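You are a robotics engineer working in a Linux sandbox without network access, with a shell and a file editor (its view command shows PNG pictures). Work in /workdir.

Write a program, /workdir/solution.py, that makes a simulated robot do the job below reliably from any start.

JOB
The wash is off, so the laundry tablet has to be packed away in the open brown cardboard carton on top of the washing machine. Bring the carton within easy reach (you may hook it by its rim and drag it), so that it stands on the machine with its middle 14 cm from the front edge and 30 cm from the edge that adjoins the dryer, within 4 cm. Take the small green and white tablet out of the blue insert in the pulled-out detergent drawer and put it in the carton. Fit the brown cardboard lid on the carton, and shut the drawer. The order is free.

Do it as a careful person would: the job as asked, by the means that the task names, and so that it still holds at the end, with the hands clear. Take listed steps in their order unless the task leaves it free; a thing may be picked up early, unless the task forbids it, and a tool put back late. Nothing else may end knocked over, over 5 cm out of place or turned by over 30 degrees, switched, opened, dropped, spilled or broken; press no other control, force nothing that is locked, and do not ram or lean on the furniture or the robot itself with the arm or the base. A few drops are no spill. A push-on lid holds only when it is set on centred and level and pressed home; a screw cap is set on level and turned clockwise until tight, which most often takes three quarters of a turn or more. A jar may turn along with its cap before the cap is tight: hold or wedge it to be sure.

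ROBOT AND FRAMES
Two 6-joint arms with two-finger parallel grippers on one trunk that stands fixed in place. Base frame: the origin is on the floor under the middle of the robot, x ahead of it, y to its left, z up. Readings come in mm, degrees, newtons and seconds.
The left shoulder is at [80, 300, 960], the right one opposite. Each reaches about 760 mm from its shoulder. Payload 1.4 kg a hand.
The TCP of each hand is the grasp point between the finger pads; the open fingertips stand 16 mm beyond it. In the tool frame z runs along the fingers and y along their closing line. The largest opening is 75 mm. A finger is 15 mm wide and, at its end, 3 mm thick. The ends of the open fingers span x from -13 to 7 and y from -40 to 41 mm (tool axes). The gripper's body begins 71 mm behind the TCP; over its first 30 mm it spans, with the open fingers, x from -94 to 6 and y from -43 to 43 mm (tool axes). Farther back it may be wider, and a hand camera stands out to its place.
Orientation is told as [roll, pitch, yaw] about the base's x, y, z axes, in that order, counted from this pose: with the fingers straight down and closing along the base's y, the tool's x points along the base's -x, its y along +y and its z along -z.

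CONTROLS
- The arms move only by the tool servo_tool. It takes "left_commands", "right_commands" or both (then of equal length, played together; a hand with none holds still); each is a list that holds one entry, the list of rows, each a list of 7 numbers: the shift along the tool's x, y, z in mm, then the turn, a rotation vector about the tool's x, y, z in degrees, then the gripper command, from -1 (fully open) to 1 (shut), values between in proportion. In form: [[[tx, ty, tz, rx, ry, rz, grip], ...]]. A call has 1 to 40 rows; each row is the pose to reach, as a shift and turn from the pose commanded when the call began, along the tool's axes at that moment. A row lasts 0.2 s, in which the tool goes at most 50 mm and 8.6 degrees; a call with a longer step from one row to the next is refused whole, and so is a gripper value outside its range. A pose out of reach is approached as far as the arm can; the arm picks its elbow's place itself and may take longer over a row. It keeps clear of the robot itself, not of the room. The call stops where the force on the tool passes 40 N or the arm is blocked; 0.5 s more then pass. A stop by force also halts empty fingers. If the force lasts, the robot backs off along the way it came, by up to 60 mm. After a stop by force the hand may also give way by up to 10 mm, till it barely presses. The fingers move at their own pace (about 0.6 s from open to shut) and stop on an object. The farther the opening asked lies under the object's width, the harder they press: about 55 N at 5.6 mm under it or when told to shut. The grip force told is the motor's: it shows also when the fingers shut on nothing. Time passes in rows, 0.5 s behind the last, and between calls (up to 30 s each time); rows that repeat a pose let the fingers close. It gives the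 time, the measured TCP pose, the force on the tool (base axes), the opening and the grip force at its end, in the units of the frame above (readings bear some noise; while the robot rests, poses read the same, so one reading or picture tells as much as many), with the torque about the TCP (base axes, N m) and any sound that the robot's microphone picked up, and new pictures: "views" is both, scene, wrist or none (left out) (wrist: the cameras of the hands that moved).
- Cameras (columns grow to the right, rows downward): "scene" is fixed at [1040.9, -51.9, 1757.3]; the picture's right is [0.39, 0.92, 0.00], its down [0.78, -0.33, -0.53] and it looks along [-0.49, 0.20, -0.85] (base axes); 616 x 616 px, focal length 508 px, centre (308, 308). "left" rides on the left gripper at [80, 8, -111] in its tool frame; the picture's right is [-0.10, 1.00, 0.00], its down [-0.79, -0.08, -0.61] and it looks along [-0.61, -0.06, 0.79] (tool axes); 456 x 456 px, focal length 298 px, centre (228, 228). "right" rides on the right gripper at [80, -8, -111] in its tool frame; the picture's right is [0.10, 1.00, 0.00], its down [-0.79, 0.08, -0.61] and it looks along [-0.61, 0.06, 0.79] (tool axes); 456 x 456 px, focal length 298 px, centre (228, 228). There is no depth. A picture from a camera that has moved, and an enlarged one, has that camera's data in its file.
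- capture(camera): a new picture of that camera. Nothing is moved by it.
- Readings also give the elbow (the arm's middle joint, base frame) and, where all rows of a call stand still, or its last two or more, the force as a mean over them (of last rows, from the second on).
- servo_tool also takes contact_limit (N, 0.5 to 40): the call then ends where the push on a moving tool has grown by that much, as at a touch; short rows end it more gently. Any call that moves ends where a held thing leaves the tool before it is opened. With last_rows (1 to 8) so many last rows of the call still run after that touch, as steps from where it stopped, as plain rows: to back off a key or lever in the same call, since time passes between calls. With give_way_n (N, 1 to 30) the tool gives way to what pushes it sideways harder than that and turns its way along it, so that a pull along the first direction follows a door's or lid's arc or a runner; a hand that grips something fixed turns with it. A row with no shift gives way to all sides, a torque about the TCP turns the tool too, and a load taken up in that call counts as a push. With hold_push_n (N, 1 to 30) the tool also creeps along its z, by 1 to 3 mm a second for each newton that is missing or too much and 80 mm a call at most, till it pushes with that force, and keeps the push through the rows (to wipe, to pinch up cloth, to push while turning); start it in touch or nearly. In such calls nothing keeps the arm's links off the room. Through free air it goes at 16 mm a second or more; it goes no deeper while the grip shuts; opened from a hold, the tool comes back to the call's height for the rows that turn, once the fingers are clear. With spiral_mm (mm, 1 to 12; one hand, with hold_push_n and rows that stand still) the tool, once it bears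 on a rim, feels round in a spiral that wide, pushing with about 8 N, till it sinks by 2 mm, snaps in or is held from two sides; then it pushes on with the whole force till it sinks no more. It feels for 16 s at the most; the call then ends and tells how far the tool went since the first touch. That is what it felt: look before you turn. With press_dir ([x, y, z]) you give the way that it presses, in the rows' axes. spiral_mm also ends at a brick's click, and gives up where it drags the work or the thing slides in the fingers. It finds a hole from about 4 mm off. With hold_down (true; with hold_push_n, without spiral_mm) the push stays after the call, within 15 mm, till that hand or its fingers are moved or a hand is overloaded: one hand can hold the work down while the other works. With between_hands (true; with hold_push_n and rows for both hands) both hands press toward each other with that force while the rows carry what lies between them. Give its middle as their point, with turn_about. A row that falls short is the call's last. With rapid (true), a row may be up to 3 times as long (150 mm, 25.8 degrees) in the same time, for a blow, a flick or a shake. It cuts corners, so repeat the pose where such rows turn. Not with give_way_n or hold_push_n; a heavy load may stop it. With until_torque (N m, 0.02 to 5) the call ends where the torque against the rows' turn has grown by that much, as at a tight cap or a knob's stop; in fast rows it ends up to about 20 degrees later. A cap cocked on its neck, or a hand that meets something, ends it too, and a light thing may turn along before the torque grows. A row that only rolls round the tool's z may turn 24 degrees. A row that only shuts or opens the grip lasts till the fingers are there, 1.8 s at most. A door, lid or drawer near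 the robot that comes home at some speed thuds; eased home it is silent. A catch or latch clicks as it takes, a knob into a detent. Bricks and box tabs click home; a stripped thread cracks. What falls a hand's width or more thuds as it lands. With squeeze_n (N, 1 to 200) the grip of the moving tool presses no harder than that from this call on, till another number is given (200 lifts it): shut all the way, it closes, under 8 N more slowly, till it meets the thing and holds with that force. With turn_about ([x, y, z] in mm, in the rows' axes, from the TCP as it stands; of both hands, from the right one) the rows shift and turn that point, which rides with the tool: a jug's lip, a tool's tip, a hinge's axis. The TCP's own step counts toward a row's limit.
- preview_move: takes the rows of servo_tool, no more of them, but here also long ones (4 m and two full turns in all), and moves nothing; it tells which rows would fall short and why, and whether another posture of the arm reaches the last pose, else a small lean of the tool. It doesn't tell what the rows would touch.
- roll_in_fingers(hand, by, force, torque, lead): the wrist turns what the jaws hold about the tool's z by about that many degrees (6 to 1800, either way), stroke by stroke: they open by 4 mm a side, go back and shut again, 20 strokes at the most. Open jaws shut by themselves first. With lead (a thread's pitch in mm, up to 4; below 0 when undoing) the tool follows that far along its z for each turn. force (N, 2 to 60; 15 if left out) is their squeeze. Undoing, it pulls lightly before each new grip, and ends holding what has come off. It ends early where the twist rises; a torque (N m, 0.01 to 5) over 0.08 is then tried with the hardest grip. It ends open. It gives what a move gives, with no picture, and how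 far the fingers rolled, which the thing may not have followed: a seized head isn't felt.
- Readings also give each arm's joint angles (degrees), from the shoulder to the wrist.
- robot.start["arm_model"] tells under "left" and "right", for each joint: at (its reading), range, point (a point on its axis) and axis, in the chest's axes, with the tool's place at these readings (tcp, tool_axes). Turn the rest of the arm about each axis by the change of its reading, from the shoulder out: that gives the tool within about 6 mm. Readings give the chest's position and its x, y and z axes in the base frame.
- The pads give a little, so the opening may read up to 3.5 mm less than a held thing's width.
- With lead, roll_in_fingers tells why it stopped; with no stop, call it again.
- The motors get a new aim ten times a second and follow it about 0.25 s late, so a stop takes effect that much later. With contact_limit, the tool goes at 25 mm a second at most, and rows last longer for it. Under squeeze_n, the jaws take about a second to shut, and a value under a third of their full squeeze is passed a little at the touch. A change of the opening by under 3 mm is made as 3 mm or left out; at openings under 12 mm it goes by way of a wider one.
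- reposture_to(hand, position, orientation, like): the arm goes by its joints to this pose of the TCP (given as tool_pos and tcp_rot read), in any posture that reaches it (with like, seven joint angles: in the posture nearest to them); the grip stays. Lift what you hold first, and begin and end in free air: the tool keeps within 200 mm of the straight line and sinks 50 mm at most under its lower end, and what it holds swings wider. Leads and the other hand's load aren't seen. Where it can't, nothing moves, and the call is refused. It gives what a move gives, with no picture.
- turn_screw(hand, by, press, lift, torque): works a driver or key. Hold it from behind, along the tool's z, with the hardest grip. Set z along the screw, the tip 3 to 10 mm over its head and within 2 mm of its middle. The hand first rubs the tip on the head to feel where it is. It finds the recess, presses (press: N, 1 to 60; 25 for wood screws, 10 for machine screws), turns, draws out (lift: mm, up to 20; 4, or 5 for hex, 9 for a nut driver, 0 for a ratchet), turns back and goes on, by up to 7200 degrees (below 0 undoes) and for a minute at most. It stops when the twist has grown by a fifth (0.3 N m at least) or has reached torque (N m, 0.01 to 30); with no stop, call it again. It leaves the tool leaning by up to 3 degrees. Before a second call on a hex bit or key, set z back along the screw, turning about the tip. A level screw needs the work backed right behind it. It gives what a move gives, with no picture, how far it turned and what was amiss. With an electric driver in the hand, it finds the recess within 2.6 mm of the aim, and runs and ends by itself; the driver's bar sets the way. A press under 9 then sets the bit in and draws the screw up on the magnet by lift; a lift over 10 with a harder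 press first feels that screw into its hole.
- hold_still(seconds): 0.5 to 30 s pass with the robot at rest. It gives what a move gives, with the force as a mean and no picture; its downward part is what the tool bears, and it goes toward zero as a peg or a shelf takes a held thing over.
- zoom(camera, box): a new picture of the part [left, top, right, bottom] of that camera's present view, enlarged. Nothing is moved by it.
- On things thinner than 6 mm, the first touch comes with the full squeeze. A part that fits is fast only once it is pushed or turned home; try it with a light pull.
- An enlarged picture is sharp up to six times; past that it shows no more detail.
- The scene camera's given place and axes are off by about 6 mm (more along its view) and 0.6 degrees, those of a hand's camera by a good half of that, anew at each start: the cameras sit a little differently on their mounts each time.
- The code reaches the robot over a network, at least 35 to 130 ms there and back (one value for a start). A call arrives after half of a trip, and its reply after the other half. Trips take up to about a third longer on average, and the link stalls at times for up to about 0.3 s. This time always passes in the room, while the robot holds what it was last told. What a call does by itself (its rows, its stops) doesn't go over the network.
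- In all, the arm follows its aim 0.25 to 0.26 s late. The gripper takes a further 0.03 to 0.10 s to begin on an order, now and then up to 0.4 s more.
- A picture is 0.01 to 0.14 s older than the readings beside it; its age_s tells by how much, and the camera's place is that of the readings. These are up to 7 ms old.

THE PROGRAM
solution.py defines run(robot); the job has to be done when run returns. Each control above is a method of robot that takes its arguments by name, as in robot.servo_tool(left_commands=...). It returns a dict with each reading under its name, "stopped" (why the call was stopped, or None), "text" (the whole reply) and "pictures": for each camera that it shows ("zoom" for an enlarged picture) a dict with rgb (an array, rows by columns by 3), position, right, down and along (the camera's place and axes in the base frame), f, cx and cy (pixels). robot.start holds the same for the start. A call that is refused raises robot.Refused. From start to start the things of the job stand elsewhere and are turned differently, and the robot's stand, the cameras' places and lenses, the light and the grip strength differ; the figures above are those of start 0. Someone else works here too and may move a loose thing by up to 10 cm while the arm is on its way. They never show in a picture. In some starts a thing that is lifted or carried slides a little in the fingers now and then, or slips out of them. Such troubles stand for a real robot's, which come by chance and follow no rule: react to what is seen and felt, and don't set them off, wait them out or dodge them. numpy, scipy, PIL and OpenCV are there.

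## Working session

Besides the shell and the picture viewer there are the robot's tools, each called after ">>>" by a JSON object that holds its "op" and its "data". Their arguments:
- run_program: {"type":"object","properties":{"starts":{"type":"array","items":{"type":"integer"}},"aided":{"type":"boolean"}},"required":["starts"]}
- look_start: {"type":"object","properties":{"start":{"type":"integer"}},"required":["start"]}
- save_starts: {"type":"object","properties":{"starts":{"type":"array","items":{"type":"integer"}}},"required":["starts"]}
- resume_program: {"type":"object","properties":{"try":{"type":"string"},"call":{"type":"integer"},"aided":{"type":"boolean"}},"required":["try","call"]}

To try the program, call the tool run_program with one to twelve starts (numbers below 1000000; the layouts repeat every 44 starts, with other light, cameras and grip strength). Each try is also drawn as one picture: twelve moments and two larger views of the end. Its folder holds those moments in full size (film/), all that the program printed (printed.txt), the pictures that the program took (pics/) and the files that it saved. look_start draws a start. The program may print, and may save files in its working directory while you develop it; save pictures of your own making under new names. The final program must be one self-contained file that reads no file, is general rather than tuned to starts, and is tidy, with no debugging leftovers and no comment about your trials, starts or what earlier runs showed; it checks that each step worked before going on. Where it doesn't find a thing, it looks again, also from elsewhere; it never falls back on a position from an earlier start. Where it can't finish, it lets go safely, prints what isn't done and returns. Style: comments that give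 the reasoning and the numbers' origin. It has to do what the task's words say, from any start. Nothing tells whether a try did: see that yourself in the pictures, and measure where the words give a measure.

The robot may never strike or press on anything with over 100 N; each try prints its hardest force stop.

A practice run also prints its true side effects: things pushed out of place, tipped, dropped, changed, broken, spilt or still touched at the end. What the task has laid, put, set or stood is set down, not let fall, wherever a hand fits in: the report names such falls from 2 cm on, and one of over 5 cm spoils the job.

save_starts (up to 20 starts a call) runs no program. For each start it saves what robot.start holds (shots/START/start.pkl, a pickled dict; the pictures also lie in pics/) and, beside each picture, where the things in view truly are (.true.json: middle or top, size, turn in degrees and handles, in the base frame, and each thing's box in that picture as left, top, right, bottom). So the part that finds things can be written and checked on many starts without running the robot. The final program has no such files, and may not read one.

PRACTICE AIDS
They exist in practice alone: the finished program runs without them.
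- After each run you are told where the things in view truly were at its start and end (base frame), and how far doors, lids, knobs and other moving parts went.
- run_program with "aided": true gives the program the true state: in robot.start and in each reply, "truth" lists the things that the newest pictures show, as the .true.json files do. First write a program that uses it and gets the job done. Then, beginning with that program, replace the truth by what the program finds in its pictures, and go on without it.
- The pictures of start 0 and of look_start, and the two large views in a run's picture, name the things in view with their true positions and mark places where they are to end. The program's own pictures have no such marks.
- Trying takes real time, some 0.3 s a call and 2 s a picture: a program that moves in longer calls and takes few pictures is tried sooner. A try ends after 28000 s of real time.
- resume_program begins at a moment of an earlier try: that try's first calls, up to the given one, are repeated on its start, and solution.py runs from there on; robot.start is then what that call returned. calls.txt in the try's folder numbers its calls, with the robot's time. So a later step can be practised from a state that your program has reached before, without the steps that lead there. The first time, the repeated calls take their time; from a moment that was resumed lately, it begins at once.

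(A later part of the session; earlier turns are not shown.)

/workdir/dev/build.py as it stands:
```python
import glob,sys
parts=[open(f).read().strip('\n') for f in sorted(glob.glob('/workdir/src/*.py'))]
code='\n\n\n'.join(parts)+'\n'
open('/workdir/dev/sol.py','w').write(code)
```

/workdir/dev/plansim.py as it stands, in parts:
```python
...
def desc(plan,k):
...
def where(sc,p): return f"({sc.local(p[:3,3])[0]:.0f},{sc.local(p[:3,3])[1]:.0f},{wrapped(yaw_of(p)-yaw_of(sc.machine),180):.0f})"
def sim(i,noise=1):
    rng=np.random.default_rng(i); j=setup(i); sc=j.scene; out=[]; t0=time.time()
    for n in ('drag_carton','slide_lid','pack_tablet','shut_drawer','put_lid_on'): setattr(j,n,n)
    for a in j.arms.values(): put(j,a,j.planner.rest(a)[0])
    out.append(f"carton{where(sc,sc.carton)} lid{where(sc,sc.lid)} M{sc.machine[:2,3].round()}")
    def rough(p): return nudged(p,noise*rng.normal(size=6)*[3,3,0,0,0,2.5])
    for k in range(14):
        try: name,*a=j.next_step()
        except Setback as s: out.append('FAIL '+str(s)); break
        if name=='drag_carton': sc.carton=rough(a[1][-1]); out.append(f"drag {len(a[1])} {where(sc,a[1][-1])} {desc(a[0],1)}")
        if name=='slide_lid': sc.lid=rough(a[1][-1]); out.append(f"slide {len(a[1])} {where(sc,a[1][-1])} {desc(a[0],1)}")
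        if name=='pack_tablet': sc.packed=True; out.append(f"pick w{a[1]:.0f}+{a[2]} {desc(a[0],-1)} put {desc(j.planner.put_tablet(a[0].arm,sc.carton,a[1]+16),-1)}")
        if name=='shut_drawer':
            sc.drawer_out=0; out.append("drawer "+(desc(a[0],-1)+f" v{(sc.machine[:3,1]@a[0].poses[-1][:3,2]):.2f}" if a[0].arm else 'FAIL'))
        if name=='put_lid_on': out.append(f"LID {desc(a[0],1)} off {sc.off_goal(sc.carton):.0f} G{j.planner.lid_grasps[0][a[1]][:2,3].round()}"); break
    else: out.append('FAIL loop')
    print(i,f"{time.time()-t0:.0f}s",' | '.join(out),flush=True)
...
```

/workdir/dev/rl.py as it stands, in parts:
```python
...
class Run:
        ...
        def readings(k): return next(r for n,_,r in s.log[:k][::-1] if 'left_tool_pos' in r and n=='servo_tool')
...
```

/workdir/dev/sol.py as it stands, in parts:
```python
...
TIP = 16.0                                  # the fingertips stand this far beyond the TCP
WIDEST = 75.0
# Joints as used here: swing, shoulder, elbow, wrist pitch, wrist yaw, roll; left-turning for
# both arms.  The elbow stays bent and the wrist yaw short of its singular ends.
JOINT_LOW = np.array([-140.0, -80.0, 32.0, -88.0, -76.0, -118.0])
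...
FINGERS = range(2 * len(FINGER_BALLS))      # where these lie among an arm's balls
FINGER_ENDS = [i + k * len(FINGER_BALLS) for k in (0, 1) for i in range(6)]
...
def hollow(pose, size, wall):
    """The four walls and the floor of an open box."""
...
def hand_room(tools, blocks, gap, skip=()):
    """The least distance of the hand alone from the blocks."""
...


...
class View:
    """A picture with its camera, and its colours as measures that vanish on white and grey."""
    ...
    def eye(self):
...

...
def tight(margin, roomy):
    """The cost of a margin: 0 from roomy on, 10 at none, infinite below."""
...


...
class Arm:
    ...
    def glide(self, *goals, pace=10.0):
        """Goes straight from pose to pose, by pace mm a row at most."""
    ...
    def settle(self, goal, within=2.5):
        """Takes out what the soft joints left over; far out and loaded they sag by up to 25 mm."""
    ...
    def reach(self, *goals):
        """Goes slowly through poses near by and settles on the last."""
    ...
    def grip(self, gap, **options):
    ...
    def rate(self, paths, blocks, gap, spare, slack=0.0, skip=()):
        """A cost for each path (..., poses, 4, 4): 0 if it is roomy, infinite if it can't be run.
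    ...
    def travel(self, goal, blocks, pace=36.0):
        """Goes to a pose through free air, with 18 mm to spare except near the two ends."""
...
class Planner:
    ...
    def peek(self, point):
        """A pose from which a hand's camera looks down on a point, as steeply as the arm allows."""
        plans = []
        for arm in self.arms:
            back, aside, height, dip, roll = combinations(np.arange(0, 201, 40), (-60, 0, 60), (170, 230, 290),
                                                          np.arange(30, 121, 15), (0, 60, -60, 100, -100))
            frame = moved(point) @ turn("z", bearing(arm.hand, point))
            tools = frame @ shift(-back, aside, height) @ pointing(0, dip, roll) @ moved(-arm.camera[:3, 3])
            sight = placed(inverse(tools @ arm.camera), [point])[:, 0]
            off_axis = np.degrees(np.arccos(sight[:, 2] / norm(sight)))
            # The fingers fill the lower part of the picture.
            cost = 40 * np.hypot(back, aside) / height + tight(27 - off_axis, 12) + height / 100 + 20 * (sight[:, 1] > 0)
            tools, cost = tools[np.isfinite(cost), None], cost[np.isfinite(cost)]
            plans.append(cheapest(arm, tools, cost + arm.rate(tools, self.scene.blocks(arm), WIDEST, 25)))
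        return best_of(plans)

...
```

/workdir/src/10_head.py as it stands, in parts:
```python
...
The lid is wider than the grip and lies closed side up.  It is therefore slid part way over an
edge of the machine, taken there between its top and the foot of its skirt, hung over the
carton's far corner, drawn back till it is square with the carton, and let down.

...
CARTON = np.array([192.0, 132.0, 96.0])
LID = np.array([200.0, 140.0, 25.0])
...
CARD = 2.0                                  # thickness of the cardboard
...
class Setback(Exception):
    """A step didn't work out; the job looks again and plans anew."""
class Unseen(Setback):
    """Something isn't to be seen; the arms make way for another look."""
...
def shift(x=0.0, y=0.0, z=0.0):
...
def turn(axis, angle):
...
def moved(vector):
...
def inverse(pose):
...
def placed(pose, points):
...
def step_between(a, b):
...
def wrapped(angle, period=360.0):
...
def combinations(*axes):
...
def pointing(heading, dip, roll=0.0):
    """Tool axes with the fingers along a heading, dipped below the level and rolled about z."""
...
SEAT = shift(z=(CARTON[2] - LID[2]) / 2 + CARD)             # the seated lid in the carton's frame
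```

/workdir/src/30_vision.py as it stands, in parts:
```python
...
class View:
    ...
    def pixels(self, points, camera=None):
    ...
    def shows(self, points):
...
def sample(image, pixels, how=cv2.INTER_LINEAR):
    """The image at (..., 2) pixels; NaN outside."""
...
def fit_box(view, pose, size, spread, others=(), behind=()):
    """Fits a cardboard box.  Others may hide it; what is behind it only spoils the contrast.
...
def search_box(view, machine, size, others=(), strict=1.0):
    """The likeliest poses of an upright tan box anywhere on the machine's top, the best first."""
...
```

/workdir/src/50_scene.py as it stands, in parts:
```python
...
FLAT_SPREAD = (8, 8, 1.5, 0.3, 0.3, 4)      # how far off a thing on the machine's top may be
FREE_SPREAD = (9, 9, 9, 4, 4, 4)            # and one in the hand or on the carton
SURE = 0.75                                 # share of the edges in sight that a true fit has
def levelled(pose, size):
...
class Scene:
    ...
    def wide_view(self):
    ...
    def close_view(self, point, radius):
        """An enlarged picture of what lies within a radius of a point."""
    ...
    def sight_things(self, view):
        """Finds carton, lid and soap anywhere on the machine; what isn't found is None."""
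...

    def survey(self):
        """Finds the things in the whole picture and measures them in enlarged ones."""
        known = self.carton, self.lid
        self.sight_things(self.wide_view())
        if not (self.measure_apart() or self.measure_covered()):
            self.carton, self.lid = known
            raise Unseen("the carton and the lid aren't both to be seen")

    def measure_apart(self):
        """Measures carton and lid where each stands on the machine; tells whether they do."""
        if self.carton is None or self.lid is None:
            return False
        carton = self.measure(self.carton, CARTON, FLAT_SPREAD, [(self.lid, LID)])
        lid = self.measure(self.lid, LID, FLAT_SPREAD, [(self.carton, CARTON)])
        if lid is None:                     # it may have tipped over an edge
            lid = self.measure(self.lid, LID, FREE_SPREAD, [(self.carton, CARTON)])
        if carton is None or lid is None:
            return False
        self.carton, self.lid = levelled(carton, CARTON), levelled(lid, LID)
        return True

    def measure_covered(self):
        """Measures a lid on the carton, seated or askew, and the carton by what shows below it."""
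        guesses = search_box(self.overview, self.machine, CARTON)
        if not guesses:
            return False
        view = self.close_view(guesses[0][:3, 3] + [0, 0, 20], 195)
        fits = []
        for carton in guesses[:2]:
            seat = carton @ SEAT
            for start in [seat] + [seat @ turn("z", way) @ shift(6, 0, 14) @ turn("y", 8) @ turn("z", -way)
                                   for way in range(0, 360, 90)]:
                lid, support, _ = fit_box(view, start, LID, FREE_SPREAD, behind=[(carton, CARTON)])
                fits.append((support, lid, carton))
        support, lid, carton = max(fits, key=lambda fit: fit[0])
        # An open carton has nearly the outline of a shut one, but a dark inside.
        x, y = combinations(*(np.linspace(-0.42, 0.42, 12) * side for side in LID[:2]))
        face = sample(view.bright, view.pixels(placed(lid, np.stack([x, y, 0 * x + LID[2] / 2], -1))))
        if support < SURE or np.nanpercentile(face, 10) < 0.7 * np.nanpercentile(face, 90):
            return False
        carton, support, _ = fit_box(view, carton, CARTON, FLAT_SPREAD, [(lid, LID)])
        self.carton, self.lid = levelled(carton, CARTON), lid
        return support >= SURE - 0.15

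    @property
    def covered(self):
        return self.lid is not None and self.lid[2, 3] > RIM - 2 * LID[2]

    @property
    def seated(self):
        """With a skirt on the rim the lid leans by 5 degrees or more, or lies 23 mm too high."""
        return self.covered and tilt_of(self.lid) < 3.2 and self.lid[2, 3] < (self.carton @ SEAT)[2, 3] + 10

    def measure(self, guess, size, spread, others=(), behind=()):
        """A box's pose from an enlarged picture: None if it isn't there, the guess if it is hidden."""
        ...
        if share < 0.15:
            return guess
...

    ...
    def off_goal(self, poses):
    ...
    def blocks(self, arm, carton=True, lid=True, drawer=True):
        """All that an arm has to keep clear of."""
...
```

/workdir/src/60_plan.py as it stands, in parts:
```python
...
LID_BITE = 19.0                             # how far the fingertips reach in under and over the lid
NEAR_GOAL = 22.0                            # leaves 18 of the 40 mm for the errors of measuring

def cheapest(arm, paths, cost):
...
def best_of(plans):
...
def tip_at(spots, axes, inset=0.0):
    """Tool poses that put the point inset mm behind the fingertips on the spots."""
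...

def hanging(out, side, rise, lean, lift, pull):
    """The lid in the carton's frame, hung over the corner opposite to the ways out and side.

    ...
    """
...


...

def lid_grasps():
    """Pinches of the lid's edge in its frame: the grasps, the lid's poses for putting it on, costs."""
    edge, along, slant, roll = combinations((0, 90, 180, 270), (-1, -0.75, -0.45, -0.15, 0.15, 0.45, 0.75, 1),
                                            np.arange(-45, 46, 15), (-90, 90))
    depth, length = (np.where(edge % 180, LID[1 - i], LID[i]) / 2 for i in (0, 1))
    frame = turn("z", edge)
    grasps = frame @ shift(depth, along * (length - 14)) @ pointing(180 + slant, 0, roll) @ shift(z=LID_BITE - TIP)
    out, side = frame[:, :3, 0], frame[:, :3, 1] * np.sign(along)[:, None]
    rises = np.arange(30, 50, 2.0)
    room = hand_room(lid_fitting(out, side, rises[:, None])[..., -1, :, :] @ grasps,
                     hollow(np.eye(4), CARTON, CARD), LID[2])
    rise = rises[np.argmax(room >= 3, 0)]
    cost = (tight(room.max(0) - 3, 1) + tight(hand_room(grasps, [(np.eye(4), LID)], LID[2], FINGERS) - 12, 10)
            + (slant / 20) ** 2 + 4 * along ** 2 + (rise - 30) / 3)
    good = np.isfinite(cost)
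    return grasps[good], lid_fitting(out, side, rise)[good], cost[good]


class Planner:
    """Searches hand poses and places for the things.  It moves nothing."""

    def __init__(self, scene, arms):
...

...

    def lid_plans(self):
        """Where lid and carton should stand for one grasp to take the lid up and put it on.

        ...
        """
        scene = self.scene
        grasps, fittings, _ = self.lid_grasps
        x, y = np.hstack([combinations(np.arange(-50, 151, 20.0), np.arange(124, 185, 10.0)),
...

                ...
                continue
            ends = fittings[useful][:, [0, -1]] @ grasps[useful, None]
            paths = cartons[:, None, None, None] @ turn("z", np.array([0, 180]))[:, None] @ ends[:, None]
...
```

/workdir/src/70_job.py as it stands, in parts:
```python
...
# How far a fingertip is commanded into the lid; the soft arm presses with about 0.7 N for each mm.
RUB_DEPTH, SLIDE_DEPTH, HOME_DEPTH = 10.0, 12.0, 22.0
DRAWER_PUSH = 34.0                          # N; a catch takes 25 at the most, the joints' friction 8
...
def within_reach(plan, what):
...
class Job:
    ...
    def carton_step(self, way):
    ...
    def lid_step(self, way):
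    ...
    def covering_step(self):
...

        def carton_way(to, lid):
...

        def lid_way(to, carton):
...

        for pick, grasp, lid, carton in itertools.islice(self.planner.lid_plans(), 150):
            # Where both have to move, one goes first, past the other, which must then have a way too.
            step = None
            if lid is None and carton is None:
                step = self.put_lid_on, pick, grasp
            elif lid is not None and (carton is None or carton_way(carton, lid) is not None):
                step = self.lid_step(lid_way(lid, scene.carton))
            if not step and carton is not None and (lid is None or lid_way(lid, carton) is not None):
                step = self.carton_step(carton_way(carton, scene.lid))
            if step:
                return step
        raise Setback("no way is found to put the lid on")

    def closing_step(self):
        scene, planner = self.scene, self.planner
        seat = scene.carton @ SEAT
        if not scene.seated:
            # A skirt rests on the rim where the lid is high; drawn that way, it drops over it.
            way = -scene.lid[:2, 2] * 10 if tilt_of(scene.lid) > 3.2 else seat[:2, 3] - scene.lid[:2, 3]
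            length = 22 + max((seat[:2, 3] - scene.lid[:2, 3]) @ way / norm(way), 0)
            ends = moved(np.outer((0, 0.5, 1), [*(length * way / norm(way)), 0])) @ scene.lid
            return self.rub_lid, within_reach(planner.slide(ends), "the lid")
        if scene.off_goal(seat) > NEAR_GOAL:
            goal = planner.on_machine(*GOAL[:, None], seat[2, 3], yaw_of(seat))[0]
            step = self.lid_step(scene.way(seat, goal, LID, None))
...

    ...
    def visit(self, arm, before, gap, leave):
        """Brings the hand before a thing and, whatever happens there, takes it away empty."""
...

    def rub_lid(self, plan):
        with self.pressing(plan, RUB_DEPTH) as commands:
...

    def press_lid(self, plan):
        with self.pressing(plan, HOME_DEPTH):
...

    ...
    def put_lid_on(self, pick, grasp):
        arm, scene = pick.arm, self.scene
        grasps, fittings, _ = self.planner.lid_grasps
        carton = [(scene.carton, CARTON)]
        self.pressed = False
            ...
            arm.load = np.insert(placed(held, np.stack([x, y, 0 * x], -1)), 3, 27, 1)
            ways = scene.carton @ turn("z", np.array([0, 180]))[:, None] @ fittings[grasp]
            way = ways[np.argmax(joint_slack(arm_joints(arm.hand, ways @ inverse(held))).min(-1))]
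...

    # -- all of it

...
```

```bash
cd /workdir && cp -r src /tmp/src_hang && python3 - <<'E'
def sub(f,a,b,n=1):
    s=open(f).read(); assert s.count(a)>=1,(f,a); open(f,'w').write(s.replace(a,b,n))
def between(f,a,b,new):
    s=open(f).read(); i=s.index(a); j=s.index(b,i) if b else len(s); open(f,'w').write(s[:i]+new+s[j:])
f='src/10_head.py'
sub(f,'''edge of the machine, taken there between its top and the foot of its skirt, hung over the
carton's far corner, drawn back till it is square with the carton, and let down.''',
'''edge of the machine and taken there between its top and the foot of its skirt.  It has only 2 mm
of play on the carton, less than the soft arms can keep to.  So it is laid on overhanging two
sides, whose skirts then hang low; as these are nudged in, the other two drop over the rim.''')
open(f,'a').write('''SKIRT = LID[2] - CARD


def askew(x, y):
    """The lid off its seat, in the carton's frame: low where it overhangs, and on the rim opposite."""
    ways = np.sign([x, y])
    slope = np.degrees(np.arctan(ways * SKIRT / (CARTON[:2] - np.abs([x, y]))))
    corner = np.append(ways * CARTON[:2] / 2, LID[2] / 2 - CARD)
    return SEAT @ moved(corner) @ turn("y", slope[0]) @ turn("x", -slope[1]) @ moved(-corner) @ shift(x, y)
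''')
f='src/60_plan.py'
sub(f,'''NEAR_GOAL =''','''OVERHANG, SIDE_OVERHANG = 26.0, 18.0        # of the lid as it is laid on: the finger stays outside
NUDGE_GAP = 16.0                            # two tips, one over the other, can't both miss a skirt
NEAR_GOAL =''')
between(f,'def hanging(','class Planner','''def lid_grasps():
    """Pinches of the lid's edge in its frame: the grasps, the way out through that edge, and costs."""
    edge, along, slant, roll = combinations((0, 90, 180, 270), (-1, -0.7, -0.35, 0, 0.35, 0.7, 1),
                                            np.arange(-45, 46, 15), (-90, 90))
    depth, length = (np.where(edge % 180, LID[1 - i], LID[i]) / 2 for i in (0, 1))
    frame = turn("z", edge)
    grasps = frame @ shift(depth, along * (length - 14)) @ pointing(180 + slant, 0, roll) @ shift(z=LID_BITE - TIP)
    out = frame[:, :3, 0].round()
    room = hand_room(shift(z=-12) @ perch(out, 0) @ grasps, hollow(np.eye(4), CARTON, CARD), WIDEST)
    cost = (tight(room - 3, 4) + tight(hand_room(grasps, [(np.eye(4), LID)], LID[2], FINGERS) - 12, 10)
            + (slant / 20) ** 2 + 4 * along ** 2)
    good = np.isfinite(cost)
    return grasps[good], out[good], cost[good]


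def perch(out, side):
    """The lid as it is let go, in the carton's frame: level on the rim, overhanging those two ways."""
    return SEAT @ moved(OVERHANG * out + SIDE_OVERHANG * side + [0, 0, SKIRT])


''')
sub(f,"grasps, fittings, _ = self.lid_grasps","grasps, outs, _ = self.lid_grasps")
sub(f,"ends = fittings[useful][:, [0, -1]] @ grasps[useful, None]","ends = shift(z=np.array([50, -12])) @ (perch(outs[useful], 0) @ grasps[useful])[:, None]")
sub(f,'''    def lid_plans(self):''','''    def nudge(self, carton, lid, out):
        """Fingertips that push the lid's skirt on one side in: before it, on it, and well home."""
        along, aside, dip, roll = combinations((-0.5, -0.25, 0, 0.25, 0.5), np.arange(-75, 76, 15),
                                               (4, 12, 22, 34, 48), (-90, 90))
        across = np.cross([0, 0, 1], out)
        spots = placed(lid, (out + along[:, None] * across) * LID / 2)
        inward = -carton[:3, :3] @ out
        touch = tip_at(spots, pointing(np.degrees(np.arctan2(inward[1], inward[0])) + aside, dip, roll))
        gap = max((carton[:3, 3] - lid[:3, 3]) @ inward, 0)
        paths = moved(np.outer((-32, 0, gap + 10), inward)) @ touch[:, None]
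        # The skirt hangs lowest toward a low corner, and bears on the wall there.
        lowest = 1.5 * across @ (inverse(carton) @ lid)[:3, 2]
        cost = (25 * (along - lowest) ** 2 + (aside / 25) ** 2 + (dip / 18) ** 2
                + tight(hand_room(touch, [(lid, LID), (carton, CARTON)], NUDGE_GAP, FINGER_ENDS) - 6, 10))
        paths, cost = paths[np.isfinite(cost)], cost[np.isfinite(cost)]
        return best_of(cheapest(arm, paths, cost + arm.rate(paths, self.scene.blocks(arm, carton=False, lid=False),
                                                            NUDGE_GAP, 14)) for arm in self.arms)

    def lay_lid(self, arm, grasp, carton):
        """Where the lid, taken by that grasp, is let go so that both low skirts can be reached; or None."""
        grasps, outs, _ = self.lid_grasps
        out, best, least = outs[grasp], None, np.inf
        for frame, sign in itertools.product((carton, carton @ turn("z", 180)), (-1, 1)):
            side = sign * np.cross([0, 0, 1], out)
            lid = frame @ perch(out, side)
            cost = arm.rate(shift(z=np.array([[50, -12]])) @ lid @ grasps[grasp],
                            self.scene.blocks(arm, carton=False, lid=False), WIDEST, 10)[0]
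            resting = frame @ askew(*(OVERHANG * out + SIDE_OVERHANG * side)[:2])
            for way in (side, out):
                cost += self.nudge(frame, resting, way).cost if cost < least else 0
            if cost < least:
                best, least = lid, cost
        return best

    def lid_plans(self):''')
f='src/50_scene.py'
between(f,'    def survey(self)','    def measure_apart','''    def survey(self):
        """Finds the things in the whole picture and measures them in enlarged ones."""
        known = self.carton, self.lid
        self.sight_things(self.wide_view())
        if not (self.measure_apart() or self.measure_covered(known[0])):
            self.carton, self.lid = known
            raise Unseen("the carton and the lid aren't both to be seen")

''')
between(f,'    def measure_covered(self)','    @property\n    def covered','''    def measure_covered(self, expected):
        """Measures a lid on the carton, seated or askew, and the carton by what shows below it."""
        guesses = search_box(self.overview, self.machine, CARTON, strict=0.6)[:2]
        if not guesses:
            return False
        view = self.close_view(guesses[0][:3, 3] + [0, 0, 20], 195)
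        guesses += [] if expected is None else [expected]
        lid = self.fit_on_top(view, guesses)
        if lid is None:
            return False
        guesses.append(levelled(lid, CARTON))
        carton, support, _ = max((fit_box(view, guess, CARTON, FLAT_SPREAD, [(lid, LID)]) for guess in guesses),
                                 key=lambda fit: fit[1])
        self.carton, self.lid = levelled(carton, CARTON), lid
        return support >= SURE - 0.15

    def fit_on_top(self, view, cartons):
        """The lid's pose, tried from all the ways it may lie on a carton that stands about there."""
        starts = [askew(x, y) for x, y in itertools.product((0, -17, 17), repeat=2)] + [shift(z=SKIRT) @ SEAT]
        lid, support, _ = max((fit_box(view, carton @ start, LID, FREE_SPREAD, behind=[(carton, CARTON)])
                               for carton in cartons for start in starts), key=lambda fit: fit[1])
        # An open carton has nearly the outline of a shut one, but a dark inside.
        x, y = combinations(*(np.linspace(-0.42, 0.42, 12) * side for side in LID[:2]))
        spots = placed(lid, np.stack([x, y, 0 * x + LID[2] / 2], -1))
        face = sample(view.bright, view.pixels(spots[view.shows(spots)]))
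        even = len(face) and np.percentile(face, 10) > 0.7 * np.percentile(face, 90)
        return lid if support >= SURE - 0.1 and even else None

''')
between(f,'    @property\n    def seated','    def measure(self','''    def low_sides(self):
        """The carton's sides toward which the lid slopes; a skirt on the rim makes 7 degrees or more."""
        normal = (inverse(self.carton) @ self.lid)[:3, 2]
        return [np.sign(normal[i]) * np.eye(3)[i] for i in (0, 1) if abs(normal[i]) > np.sin(np.radians(3.3))]

    @property
    def seated(self):
        return self.covered and not self.low_sides() and self.lid[2, 3] < (self.carton @ SEAT)[2, 3] + SKIRT / 2

''')
f='src/70_job.py'
between(f,'        for pick, grasp, lid, carton in itertools','    def closing_step','''        for pick, grasp, lid, carton in itertools.islice(self.planner.lid_plans(), 150):
            # Where both have to move, one goes first, past the other, which must then have a way too.
            step = None
            if lid is None and carton is None:
                step = self.put_lid_on, pick, grasp
            elif lid is not None and (carton is None or carton_way(carton, lid) is not None):
                step = self.lid_step(lid_way(lid, scene.carton))
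            if not step and carton is not None and (lid is None or lid_way(lid, carton) is not None):
                step = self.carton_step(carton_way(carton, scene.lid))
            if step and self.planner.lay_lid(pick.arm, grasp, scene.carton if carton is None else carton) is not None:
                return step
        raise Setback("no way is found to put the lid on")

''')
between(f,'        if not scene.seated:\n            # A skirt','        if scene.off_goal(seat)','''        if not scene.seated:
            offset = (inverse(scene.carton) @ scene.lid)[:3, 3]
            # Lying level on the rim, the lid has to go in from where it overhangs the most.
            sides = scene.low_sides() or [np.sign(offset) * np.eye(3)[np.argmax(np.abs(offset[:2]))]]
            plan, side = min(((planner.nudge(scene.carton, scene.lid, side), side) for side in sides),
                             key=lambda option: option[0].cost)
            return self.nudge_lid, within_reach(plan, "the lid's low side"), side
''')
between(f,'    def rub_lid(','    def press_lid','''    def nudge_lid(self, plan, side):
        """Pushes a low skirt in, by parts, till the camera sees that the one opposite has dropped."""
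        arm, scene = plan.arm, self.scene
        before, on, _ = plan.poses
        inward = -scene.carton[:3, :3] @ side
        self.pressed = False
        with self.visit(arm, before, NUDGE_GAP, lambda tool: moved(-35 * inward) @ tool):
            arm.settle(before)
            arm.reach(on)
            for _ in range(5):
                lid = scene.fit_on_top(scene.close_view(scene.lid[:3, 3], 165), [scene.carton])
                if lid is None:
                    break
                scene.lid = lid
                gap = (scene.carton[:3, 3] - lid[:3, 3]) @ inward
                print("nudge gap", gap.round(1), step_between(scene.carton, lid)[3:5].round(1), len(scene.low_sides()))
                if gap < 7 and not any(low @ side > 0 for low in scene.low_sides()):
                    break
                arm.glide(moved((max(gap, 0) + 8) * inward) @ arm.aim, pace=8)

''')
between(f,'        grasps, fittings, _ = self.planner','        carton = [(scene.carton','''        grasps, outs, _ = self.planner.lid_grasps
''')
between(f,'            ways = scene.carton @ turn','    # -- all of it','''            goal = self.planner.lay_lid(arm, grasp, scene.carton)
            hover = shift(z=35) @ goal @ inverse(held)
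            arm.travel(shift(z=20) @ hover, scene.blocks(arm, lid=False), pace=25)
            arm.reach(hover)
            # The arm's error changes with its posture, so the lid is measured again where it counts.
            lid = scene.measure(arm.pose @ held, LID, (9, 9, 9, 3, 3, 3), behind=carton)
            if lid is None:
                raise Setback("the lid isn't to be seen over the carton")
            print("held change", step_between(arm.pose @ held, lid).round(1))
            down = goal @ inverse(lid) @ arm.pose
            arm.reach(shift(z=18) @ down)
            arm.glide(arm.offset(shift(z=-3) @ down), pace=5)
            # The held edge sinks as the lid tips, so the open hand sinks too before it draws out.
            arm.grip(WIDEST)
            lowered = shift(z=-10) @ arm.aim
            arm.glide(lowered, moved(50 * goal[:3, :3] @ outs[grasp]) @ lowered, pace=8)
            scene.lid = goal

''')
sub(f,'''RUB_DEPTH, SLIDE_DEPTH, HOME_DEPTH = 10.0, 12.0, 22.0''','''SLIDE_DEPTH, HOME_DEPTH = 12.0, 16.0''')
sub('dev/plansim.py',"G{j.planner.lid_grasps[0][a[1]][:2,3].round()}\"); break","G{j.planner.lid_grasps[0][a[1]][:2,3].round()} {nud(j,a[0].arm,a[1])}\"); break")
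sub('dev/plansim.py',"def sim(",'''def nud(j,arm,g):
    c=j.scene.carton; o=(inverse(c)@j.planner.lay_lid(arm,g,c))[:2,3]; l=c@askew(*o); r=[]
    for i in (0,1):
        w=np.sign(o[i])*np.eye(3)[i]; p=j.planner.nudge(c,l,w); r.append(f"N{abs(o[i]):.0f} {desc(p,1)[:12]} a{wrapped(np.degrees(np.arctan2(*p.poses[1][1::-1,2])-np.arctan2(*(-c[:3,:3]@w)[1::-1]))):.0f}")
    return ' '.join(r)
def sim(''')
E
python3 dev/build.py && cd dev && export OMP_NUM_THREADS=1; (python3 plansim.py 'range(0,44,2)' > /tmp/a 2>&1 & python3 plansim.py 'range(1,44,2)' > /tmp/b 2>&1; wait); sort -n /tmp/a /tmp/b | awk -F'|' '{print substr($1,1,7), NF-1, $NF}' | cut -c1-150
```

```text
0 1s ca 5  LID r c14 dip12 q[-54, 25, -96] off 1 G[ 97. -56.] N26 r c0 dip4 q[ a0 N18 r c2 dip4 q[ a-30
1 3s ca 6  LID r c5 dip12 q[-50, 3, -91] off 2 G[-31. -67.] N18 r c2 dip4 q[ a-30 N26 r c0 dip4 q[ a0
2 1s ca 2  FAIL no way is found to bring tablet and carton together
3 1s ca 5  LID r c10 dip12 q[-63, 23, -95] off 6 G[-97.  40.] N26 r c0 dip4 q[ a0 N18 r c1 dip4 q[ a-15
4 2s ca 6  LID r c7 dip12 q[-42, -45, -78] off 2 G[ 29. -67.] N18 l c1 dip4 q[ a15 N26 r c0 dip4 q[ a0
5 2s ca 7  LID l c1 dip3 q[-57, 39, 88] off 2 G[97.  0.] N26 l c0 dip4 q[ a0 N18 l c0 dip4 q[ a-15
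6 2s ca 6  LID r c10 dip12 q[-62, 18, -94] off 3 G[-85. -67.] N18 l c1 dip12 q a15 N26 r c0 dip4 q[ a0
7 2s ca 6  LID r c6 dip12 q[-49, 9, -92] off 3 G[-97.  40.] N26 r c0 dip4 q[ a0 N18 l c1 dip12 q a0
8 1s ca 5  LID r c5 dip3 q[-66, 50, 86] off 4 G[97. 21.] N26 r c0 dip4 q[ a-15 N18 r c0 dip4 q[ a15
9 1s ca 5  LID r c12 dip12 q[-43, 26, -96] off 15 G[86. 67.] N18 l c1 dip12 q a0 N26 r c3 dip4 q[ a-15
10 1s c 5  LID r c6 dip12 q[-46, 2, -90] off 4 G[-97.  39.] N26 r c0 dip4 q[ a0 N18 r c3 dip4 q[ a-30
11 2s c 6  LID r c8 dip12 q[-47, 22, -95] off 2 G[85. 67.] N18 r c7 dip4 q[ a-60 N26 r c0 dip4 q[ a0
12 1s c 5  LID r c7 dip12 q[-62, 48, 76] off 4 G[-97.  -1.] N26 r c0 dip4 q[ a0 N18 l c1 dip12 q a15
13 6s c 3  FAIL no way is found to bring tablet and carton together
14 1s c 5  LID l c8 dip12 q[-45, -11, -88] off 2 G[ 97. -55.] N26 l c0 dip4 q[ a-15 N18 l c0 dip4 q[ a0
15 1s c 6  LID l c6 dip3 q[-57, -44, 93] off 14 G[97. 19.] N26 l c0 dip4 q[ a0 N18 l c14 dip4 q a45
16 2s c 6  LID r c9 dip12 q[-67, 30, -97] off 3 G[98. -2.] N26 l c0 dip12 q a0 N18 r c0 dip4 q[ a0
17 1s c 5  LID r c10 dip12 q[-61, 23, -95] off 3 G[-97.  55.] N26 r c0 dip4 q[ a0 N18 l c0 dip4 q[ a0
18 2s c 6  LID r c5 dip12 q[-61, 9, -92] off 2 G[-97.  19.] N26 r c0 dip4 q[ a-15 N18 l c1 dip12 q a-15
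19 1s c 5  LID l c14 dip12 q[-71, -59, -69] off 3 G[-30. -67.] N18 l c2 dip12 q a30 N26 l c1 dip12 q a-15
20 2s c 6  LID r c3 dip3 q[-70, 55, 86] off 4 G[-97.  -1.] N26 r c0 dip4 q[ a0 N18 r c6 dip4 q[ a-60
21 1s c 6  LID l c14 dip12 q[-62, 62, 66] off 7 G[ 62. -67.] N18 l c2 dip22 q a15 N26 l c2 dip12 q a-30
22 1s c 5  LID l c16 dip12 q[-78, -41, -79] off 6 G[-88. -67.] N18 l c1 dip12 q a0 N26 l c4 dip4 q[ a45
23 1s c 5  LID r c11 dip12 q[-66, -27, 96] off 2 G[ 97. -56.] N26 r c0 dip4 q[ a0 N18 r c0 dip4 q[ a15
24 2s c 6  LID r c7 dip12 q[-49, -38, 100] off 3 G[ 29. -67.] N18 l c2 dip4 q[ a30 N26 r c0 dip4 q[ a0
25 1s c 5  LID r c5 dip12 q[-47, -39, 100] off 4 G[97. -1.] N26 r c0 dip4 q[ a0 N18 l c1 dip4 q[ a15
26 1s c 2  FAIL no way is found to bring tablet and carton together
27 1s c 5  LID l c23 dip12 q[60, 72, -48] off 3 G[ 84. -67.] N18 l c7 dip34 q a-45 N26 l c3 dip22 q a15
28 1s c 5  LID r c10 dip12 q[-47, -34, 98] off 4 G[-31. -67.] N18 l c1 dip12 q a15 N26 r c0 dip4 q[ a0
29 1s c 5  LID l c16 dip12 q[-65, 61, 67] off 1 G[-87.  67.] N18 l c4 dip12 q a45 N26 l c2 dip22 q a0
30 2s c 5  LID r c10 dip12 q[-57, 20, -94] off 5 G[ 2. 67.] N18 r c0 dip4 q[ a0 N26 r c0 dip4 q[ a15
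31 2s c 6  LID r c5 dip12 q[-45, -35, 99] off 3 G[97. -1.] N26 r c0 dip4 q[ a0 N18 l c2 dip4 q[ a30
32 2s c 6  LID r c7 dip12 q[-67, -23, -85] off 4 G[-97.  20.] N26 r c0 dip4 q[ a0 N18 l c0 dip4 q[ a15
33 2s c 6  LID r c4 dip12 q[-59, 56, 71] off 2 G[97.  0.] N26 r c0 dip4 q[ a0 N18 l c1 dip12 q a15
34 2s c 6  LID r c6 dip12 q[-48, 16, -93] off 2 G[60. 67.] N18 l c1 dip12 q a0 N26 r c0 dip4 q[ a0
35 1s c 6  LID r c7 dip12 q[-51, 7, -91] off 6 G[-61. -67.] N18 l c2 dip4 q[ a30 N26 l c0 dip4 q[ a0
36 2s c 6  LID r c10 dip12 q[-62, -24, 95] off 4 G[-97.  39.] N26 r c0 dip4 q[ a0 N18 l c1 dip12 q a0
37 1s c 5  LID r c6 dip12 q[-62, 8, -92] off 9 G[31. 67.] N18 r c2 dip4 q[ a-30 N26 l c0 dip4 q[ a0
38 2s c 6  LID r c6 dip12 q[-60, 5, -91] off 2 G[-59. -67.] N18 r c1 dip4 q[ a15 N26 r c0 dip4 q[ a-15
39 1s c 5  LID r c8 dip12 q[-61, 24, -95] off 6 G[ 97. -56.] N26 r c0 dip4 q[ a0 N18 l c0 dip4 q[ a15
40 2s c 6  LID r c4 dip12 q[-43, -39, 100] off 2 G[ -1. -67.] N18 r c1 dip4 q[ a-15 N26 r c0 dip4 q[ a0
41 3s c 7  LID r c6 dip12 q[-48, -47, -77] off 1 G[ -2. -67.] N18 l c1 dip4 q[ a15 N26 r c0 dip4 q[ a0
42 2s c 6  LID r c6 dip12 q[-48, 0, -90] off 3 G[-31. -67.] N18 r c2 dip4 q[ a-30 N26 r c0 dip4 q[ a0
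43 1s c 5  LID l c14 dip12 q[73, 59, 111] off 2 G[-87. -67.] N18 r c0 dip4 q[ a0 N26 l c0 dip4 q[ a0
```

```bash
cd /workdir && sed -n '111,112p' runs/012_start1/calls.txt; awk '$1>=140 && $1<=143' runs/012_start4/trace.txt | cut -c1-60
```

```text
111 149.4 s servo_tool
112 149.4 s capture
140 slide_lid.pressing.visit.glide.play l x4 t203.9 [441.9, 
141 stand_back.travel.play l x10 t206.6 [274.2, 297.6, 1089.
142 survey.wide_view 
143 survey.measure_apart.measure.close_view 
```

>>> {"op": "resume_program", "data": {"try": "012_start1", "call": 111, "aided": true}}

```text
start 1: the program crashed; ended at 149 s after 0 calls; force stops 0; side effects: none; picture: runs/013_start1/film.png
truly, at the start (base frame, mm): keepsake box middle [743.0, 327.0, 898.0], turned 96.0 degrees; washing machine top top [640.0, 310.0, 850.0], turned -90.0 degrees; laundry tablet middle [454.0, -8.0, 754.0], turned -90.0 degrees; keepsake box lid middle [467.0, 380.0, 862.0], turned -34.0 degrees; washing machine detergent drawer middle [454.0, -33.0, 763.0], slid to 170.0 (shut 0.0, open 170.0); detergent insert middle [454.0, -8.0, 766.0], turned 0.0 degrees; washing machine programme dial middle [632.0, 69.0, 779.0], turned to 0.0 degrees (shut 0.0, open 300.0)
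truly, at the end (base frame, mm): keepsake box middle [644.0, 233.0, 898.0], turned 116.0 degrees; washing machine top top [640.0, 310.0, 850.0], turned -90.0 degrees; laundry tablet middle [643.0, 240.0, 862.0], turned -44.0 degrees; keepsake box lid middle [398.0, 359.0, 862.0], turned -38.0 degrees; washing machine detergent drawer middle [454.0, 137.0, 763.0], slid to -0.0 (shut 0.0, open 170.0)
truly, parts that move: washing machine detergent drawer slides from 0 (shut) to 170 (open) mm: 170 at the start, -0 to 170 on the way, -0 at the end; washing machine programme dial turns from 0 (shut) to 300 (open) degrees: 0 at the start, 0 to 0 on the way, 0 at the end; washing machine start key slides from 0 (shut) to 2 (open) mm: -0 at the start, -0 to -0 on the way, -0 at the end; washing machine power key slides from 0 (shut) to 2 (open) mm: -0 at the start, -0 to -0 on the way, -0 at the end; washing machine door turns from 0 (shut) to 125 (open) degrees: 0 at the start, 0 to 0 on the way, 0 at the end
Traceback (most recent call last):
  File "/workdir/dev/wrap.py", line 37, in run
    P=Proxy(robot); job=Job(P); sc=job.scene; states={}
                        ~~~^^^
  File "/workdir/dev/sol.py", line 1434, in __init__
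    self.arms = {hand: Arm(self.link, hand) for hand in HANDS}
                       ~~~^^^^^^^^^^^^^^^^^
  File "/workdir/dev/sol.py", line 649, in __init__
    self.camera = inverse(self.pose) @ View(link.readings["pictures"][hand]).camera
                                            ~~~~~~~~~~~~~~~~~~~~~~~~~^^^^^^
KeyError: 'left'
```

```bash
cd /workdir && cat > dev/ed.py <<'E'
def sub(f,a,b,n=1):
    f='/workdir/'+f; s=open(f).read(); assert s.count(a)>=1,(f,a); open(f,'w').write(s.replace(a,b,n))
def between(f,a,b,new):
    f='/workdir/'+f; s=open(f).read(); i=s.index(a); j=s.index(b,i) if b else len(s); open(f,'w').write(s[:i]+new+s[j:])
H,A,V,M,S,P,J=('src/'+n+'.py' for n in '10_head 20_arm 30_vision 40_motion 50_scene 60_plan 70_job'.split())
E
cd dev && python3 - <<'E'
from ed import *
sub(M,'''        self.camera = inverse(self.pose) @ View(link.readings["pictures"][hand]).camera
''','')
sub(A,'''WIDEST = 75.0
''','''WIDEST = 75.0
HAND_CAMERA = shift(80, 0, -111) @ turn("y", -38) @ turn("z", 90)       # in the tool's frame
''')
sub(P,'arm.camera','HAND_CAMERA',9)
E
python3 build.py; wc -l sol.py
```

```text
1797 sol.py
```

>>> {"op": "resume_program", "data": {"try": "012_start1", "call": 111, "aided": true}}

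```text
start 1: the program ran to its end; ended at 836 s after 490 calls; force stops 0; side effects: none; picture: runs/014_start1/film.png
truly, at the start (base frame, mm): keepsake box middle [743.0, 327.0, 898.0], turned 96.0 degrees; washing machine top top [640.0, 310.0, 850.0], turned -90.0 degrees; laundry tablet middle [454.0, -8.0, 754.0], turned -90.0 degrees; keepsake box lid middle [467.0, 380.0, 862.0], turned -34.0 degrees; washing machine detergent drawer middle [454.0, -33.0, 763.0], slid to 170.0 (shut 0.0, open 170.0); detergent insert middle [454.0, -8.0, 766.0], turned 0.0 degrees; washing machine programme dial middle [632.0, 69.0, 779.0], turned to 0.0 degrees (shut 0.0, open 300.0)
truly, at the end (base frame, mm): keepsake box middle [643.0, 232.0, 898.0], turned 113.0 degrees; keepsake box lid middle [642.0, 233.0, 936.0], turned -66.0 degrees; washing machine detergent drawer middle [454.0, 137.0, 763.0], slid to -0.0 (shut 0.0, open 170.0)
truly, parts that move: washing machine detergent drawer slides from 0 (shut) to 170 (open) mm: 170 at the start, -0 to 170 on the way, -0 at the end; washing machine programme dial turns from 0 (shut) to 300 (open) degrees: 0 at the start, 0 to 0 on the way, 0 at the end; washing machine start key slides from 0 (shut) to 2 (open) mm: -0 at the start, -0 to -0 on the way, -0 at the end; washing machine power key slides from 0 (shut) to 2 (open) mm: -0 at the start, -0 to -0 on the way, -0 at the end; washing machine door turns from 0 (shut) to 125 (open) degrees: 0 at the start, 0 to 0 on the way, 0 at the end; washing machine drum turns from 0 (shut) to 360 (open) degrees: 0 at the start, 0 to 0 on the way, 0 at the end
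rton[-1.1, 1.2, 0.0, 0.1] lid[1.1, 4.7, -6.9, 0.4] -> slide_lid left c17 dip24 to (179,238,88) 0s
[248] C(319,240,88) L(319,242,88) carton[-1.1, 1.1, 0.0, 0.1] lid[1.1, 4.8, -6.9, 0.4] -> slide_lid left c17 dip24 to (179,238,88) 0s
[263] C(318,240,88) L(318,242,88) carton[-0.6, 0.3, 0.0, 0.1] lid[0.5, 4.3, -6.6, 0.4] -> slide_lid left c17 dip24 to (179,238,88) 0s
[276] C(318,240,88) L(319,242,88) carton[-0.6, 0.4, 0.0, 0.0] lid[0.5, 4.6, -6.8, 0.4] -> slide_lid left c17 dip24 to (179,238,88) 0s
[290] C(318,240,88) L(318,243,88) carton[-0.8, 0.3, 0.0, 0.1] lid[1.4, 5.1, -7.1, 0.4] -> slide_lid left c17 dip24 to (179,238,88) 0s
[305] C(318,240,88) L(318,243,88) carton[-1.0, 0.0, 0.0, 0.1] lid[1.3, 5.0, -7.1, 0.4] -> slide_lid left c17 dip24 to (179,238,88) 0s
[318] C(318,240,88) L(318,243,88) carton[-0.9, 0.3, 0.0, 0.0] lid[1.3, 5.0, -7.1, 0.4] -> slide_lid left c17 dip24 to (179,238,88) 0s
[332] C(318,240,88) L(318,242,88) carton[-0.9, 0.3, 0.0, 0.0] lid[1.3, 4.9, -6.9, 0.4] -> slide_lid left c17 dip24 to (179,238,88) 0s
[345] C(318,240,88) L(318,241,88) carton[-1.3, 0.2, 0.0, 0.0] lid[0.6, 3.9, -6.2, 0.4] -> slide_lid left c17 dip40 to (179,238,88) 0s
[360] C(314,240,89) L(314,242,89) carton[-1.3, 0.9, 0.0, -0.4] lid[0.5, 3.2, -5.8, 0.1] -> slide_lid left c15 dip40 to (179,238,89) 0s
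[375] C(310,241,89) L(310,241,90) carton[-0.7, 0.5, 0.0, -0.8] lid[-0.2, 1.2, -4.4, -0.2] -> slide_lid left c14 dip40 to (179,238,89) 0s
[390] C(305,242,-90) L(305,243,-89) carton[-1.0, 0.5, 0.0, -0.7] lid[-0.2, 1.5, -5.1, -0.2] -> slide_lid left c12 dip40 to (179,238,-90) 0s
[405] C(299,243,-89) L(299,245,-88) carton[-0.6, 1.1, 0.0, 0.2] lid[0.1, 2.0, -5.3, 0.5] -> slide_lid left c12 dip40 to (179,238,-89) 0s
[420] C(294,244,-88) L(293,246,-88) carton[-1.4, 1.0, 0.0, -0.3] lid[0.3, 2.6, -5.7, 0.2] -> slide_lid left c11 dip40 to (179,238,-88) 0s
[433] C(257,247,-82) L(257,250,-81) carton[-1.1, 1.2, 0.0, 0.0] lid[-0.0, 3.2, -5.7, 0.5] -> slide_lid left c9 dip40 to (179,238,-82) 0s
[447] C(240,247,-79) L(240,252,-78) carton[-0.6, 1.3, 0.0, -0.7] lid[-0.0, 4.4, -7.3, -0.1] -> slide_lid left c8 dip52 to (179,238,-79) 0s
[461] C(225,246,-76) L(227,250,-75) carton[-0.9, 1.1, 0.0, -0.5] lid[0.0, 3.2, -5.5, 0.0] -> slide_lid left c6 dip52 to (179,238,-76) 0s
[479] C(183,240,-67) L(181,243,-67) carton[-1.3, 1.5, 0.0, -0.4] lid[-0.6, 3.7, -6.1, 0.3] -> press_lid left c5 dip52 0s
[490] C(190,241,-67) L(190,245,-66) carton[-1.1, 0.9, 0.0, -0.2] lid[0.4, 3.9, -6.6, -0.2] -> None  0s
Done.
```

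```bash
cd /workdir && wc -l src/*.py; grep -h "^def \|^class \|^    def " dev/sol.py | sort | uniq -d | head; cut -c1-180 runs/014_start1/printed.txt | head -32
```

```text
  150 src/10_head.py
  126 src/20_arm.py
  336 src/30_vision.py
  159 src/40_motion.py
  315 src/50_scene.py
  315 src/60_plan.py
  384 src/70_job.py
 1785 total
    def __init__(self, robot):
state 0.7 /workdir/runs/012_start1/states.pkl (149.4, 274.6, 300.5, 1090.8, 301.0, -295.8, 1011.9)
[4] C(192,244,-65) L(-56,371,-38) carton[-0.1, 3.6, 0.0, -0.8] lid[-1.8, 4.1, 0.5, -0.2] -> put_lid_on right c10 dip12 0s
held [ 1.7 12.7  3.8  2.4 -1.6 -1. ]
held change [-1.5  1.9 -0.7 -0.7  2.2  2.1]
[28] C(216,225,-64) L(172,218,-66) carton[-1.5, 0.6, 0.0, 0.2] lid[0.5, 4.9, -8.9, 0.5] -> nudge_lid right c0 dip4 0s
nudge gap 44.0 [  5.2 -11. ] 1
nudge gap -4.8 [-2.  -9.6] 2
nudge gap -13.7 [-1.7 -9.4] 2
nudge gap -14.9 [ 2.4 -5.5] 1
nudge gap -17.6 [ 2.5 -5.3] 1
[47] C(247,236,-72) L(238,245,-77) carton[-0.9, 0.7, 0.0, -0.2] lid[1.2, 5.9, -9.5, 0.2] -> nudge_lid left c0 dip4 0s
nudge gap 1.0 [-2.6 -8.3] 2
nudge gap -7.8 [-2.6 -8.1] 2
nudge gap -15.6 [-2.7 -7.9] 2
nudge gap -14.7 [ 3.7 -3.5] 1
nudge gap -24.5 [ 2.1 -4.7] 1
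[66] C(284,242,-81) L(279,254,-84) carton[-0.8, 0.6, 0.0, 0.0] lid[1.4, 6.5, -10.2, -0.1] -> nudge_lid left c0 dip4 0s
nudge gap -2.1 [-3.6 -6.6] 2
nudge gap -9.3 [-3.7 -6.6] 2
nudge gap -15.4 [-3.9 -6.3] 2
nudge gap -21.5 [-4.3 -6.8] 2
nudge gap -21.4 [ 0.7 -3.2] 1
[86] C(321,240,88) L(320,254,86) carton[-1.4, 0.2, 0.0, 0.0] lid[2.3, 7.4, -11.1, 0.2] -> nudge_lid left c0 dip4 0s
nudge gap -3.4 [-5.3  0.7] 1
[98] C(321,241,88) L(322,251,88) carton[-1.2, 1.1, 0.0, -0.1] lid[0.2, 3.3, -6.9, 0.0] -> nudge_lid left c13 dip4 0s
nudge gap 9.8 [-5.8  2. ] 1
nudge gap 1.3 [0.5 1.6] 0
[110] C(321,239,88) L(322,239,88) carton[-1.3, 0.9, 0.0, 0.1] lid[0.0, 1.4, -4.0, 0.5] -> slide_lid left c17 dip24 to (179,238,88) 0s
[123] C(321,240,88) L(321,243,89) carton[-1.3, 1.2, 0.0, 0.0] lid[1.4, 5.3, -8.0, 0.5] -> slide_lid left c17 dip24 to (179,238,88) 0s
[136] C(320,240,88) L(321,244,89) carton[-1.0, 1.1, 0.0, -0.0] lid[2.2, 6.6, -9.5, 0.6] -> slide_lid left c17 dip24 to (179,238,88) 0s
[151] C(320,240,88) L(320,242,88) carton[-1.0, 1.3, 0.0, 0.0] lid[0.5, 4.9, -7.4, 0.5] -> slide_lid left c17 dip24 to (179,238,88) 0s
[166] C(320,240,88) L(321,244,89) carton[-1.2, 1.1, 0.0, 0.1] lid[1.7, 6.1, -8.9, 0.6] -> slide_lid left c17 dip24 to (179,238,88) 0s
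```

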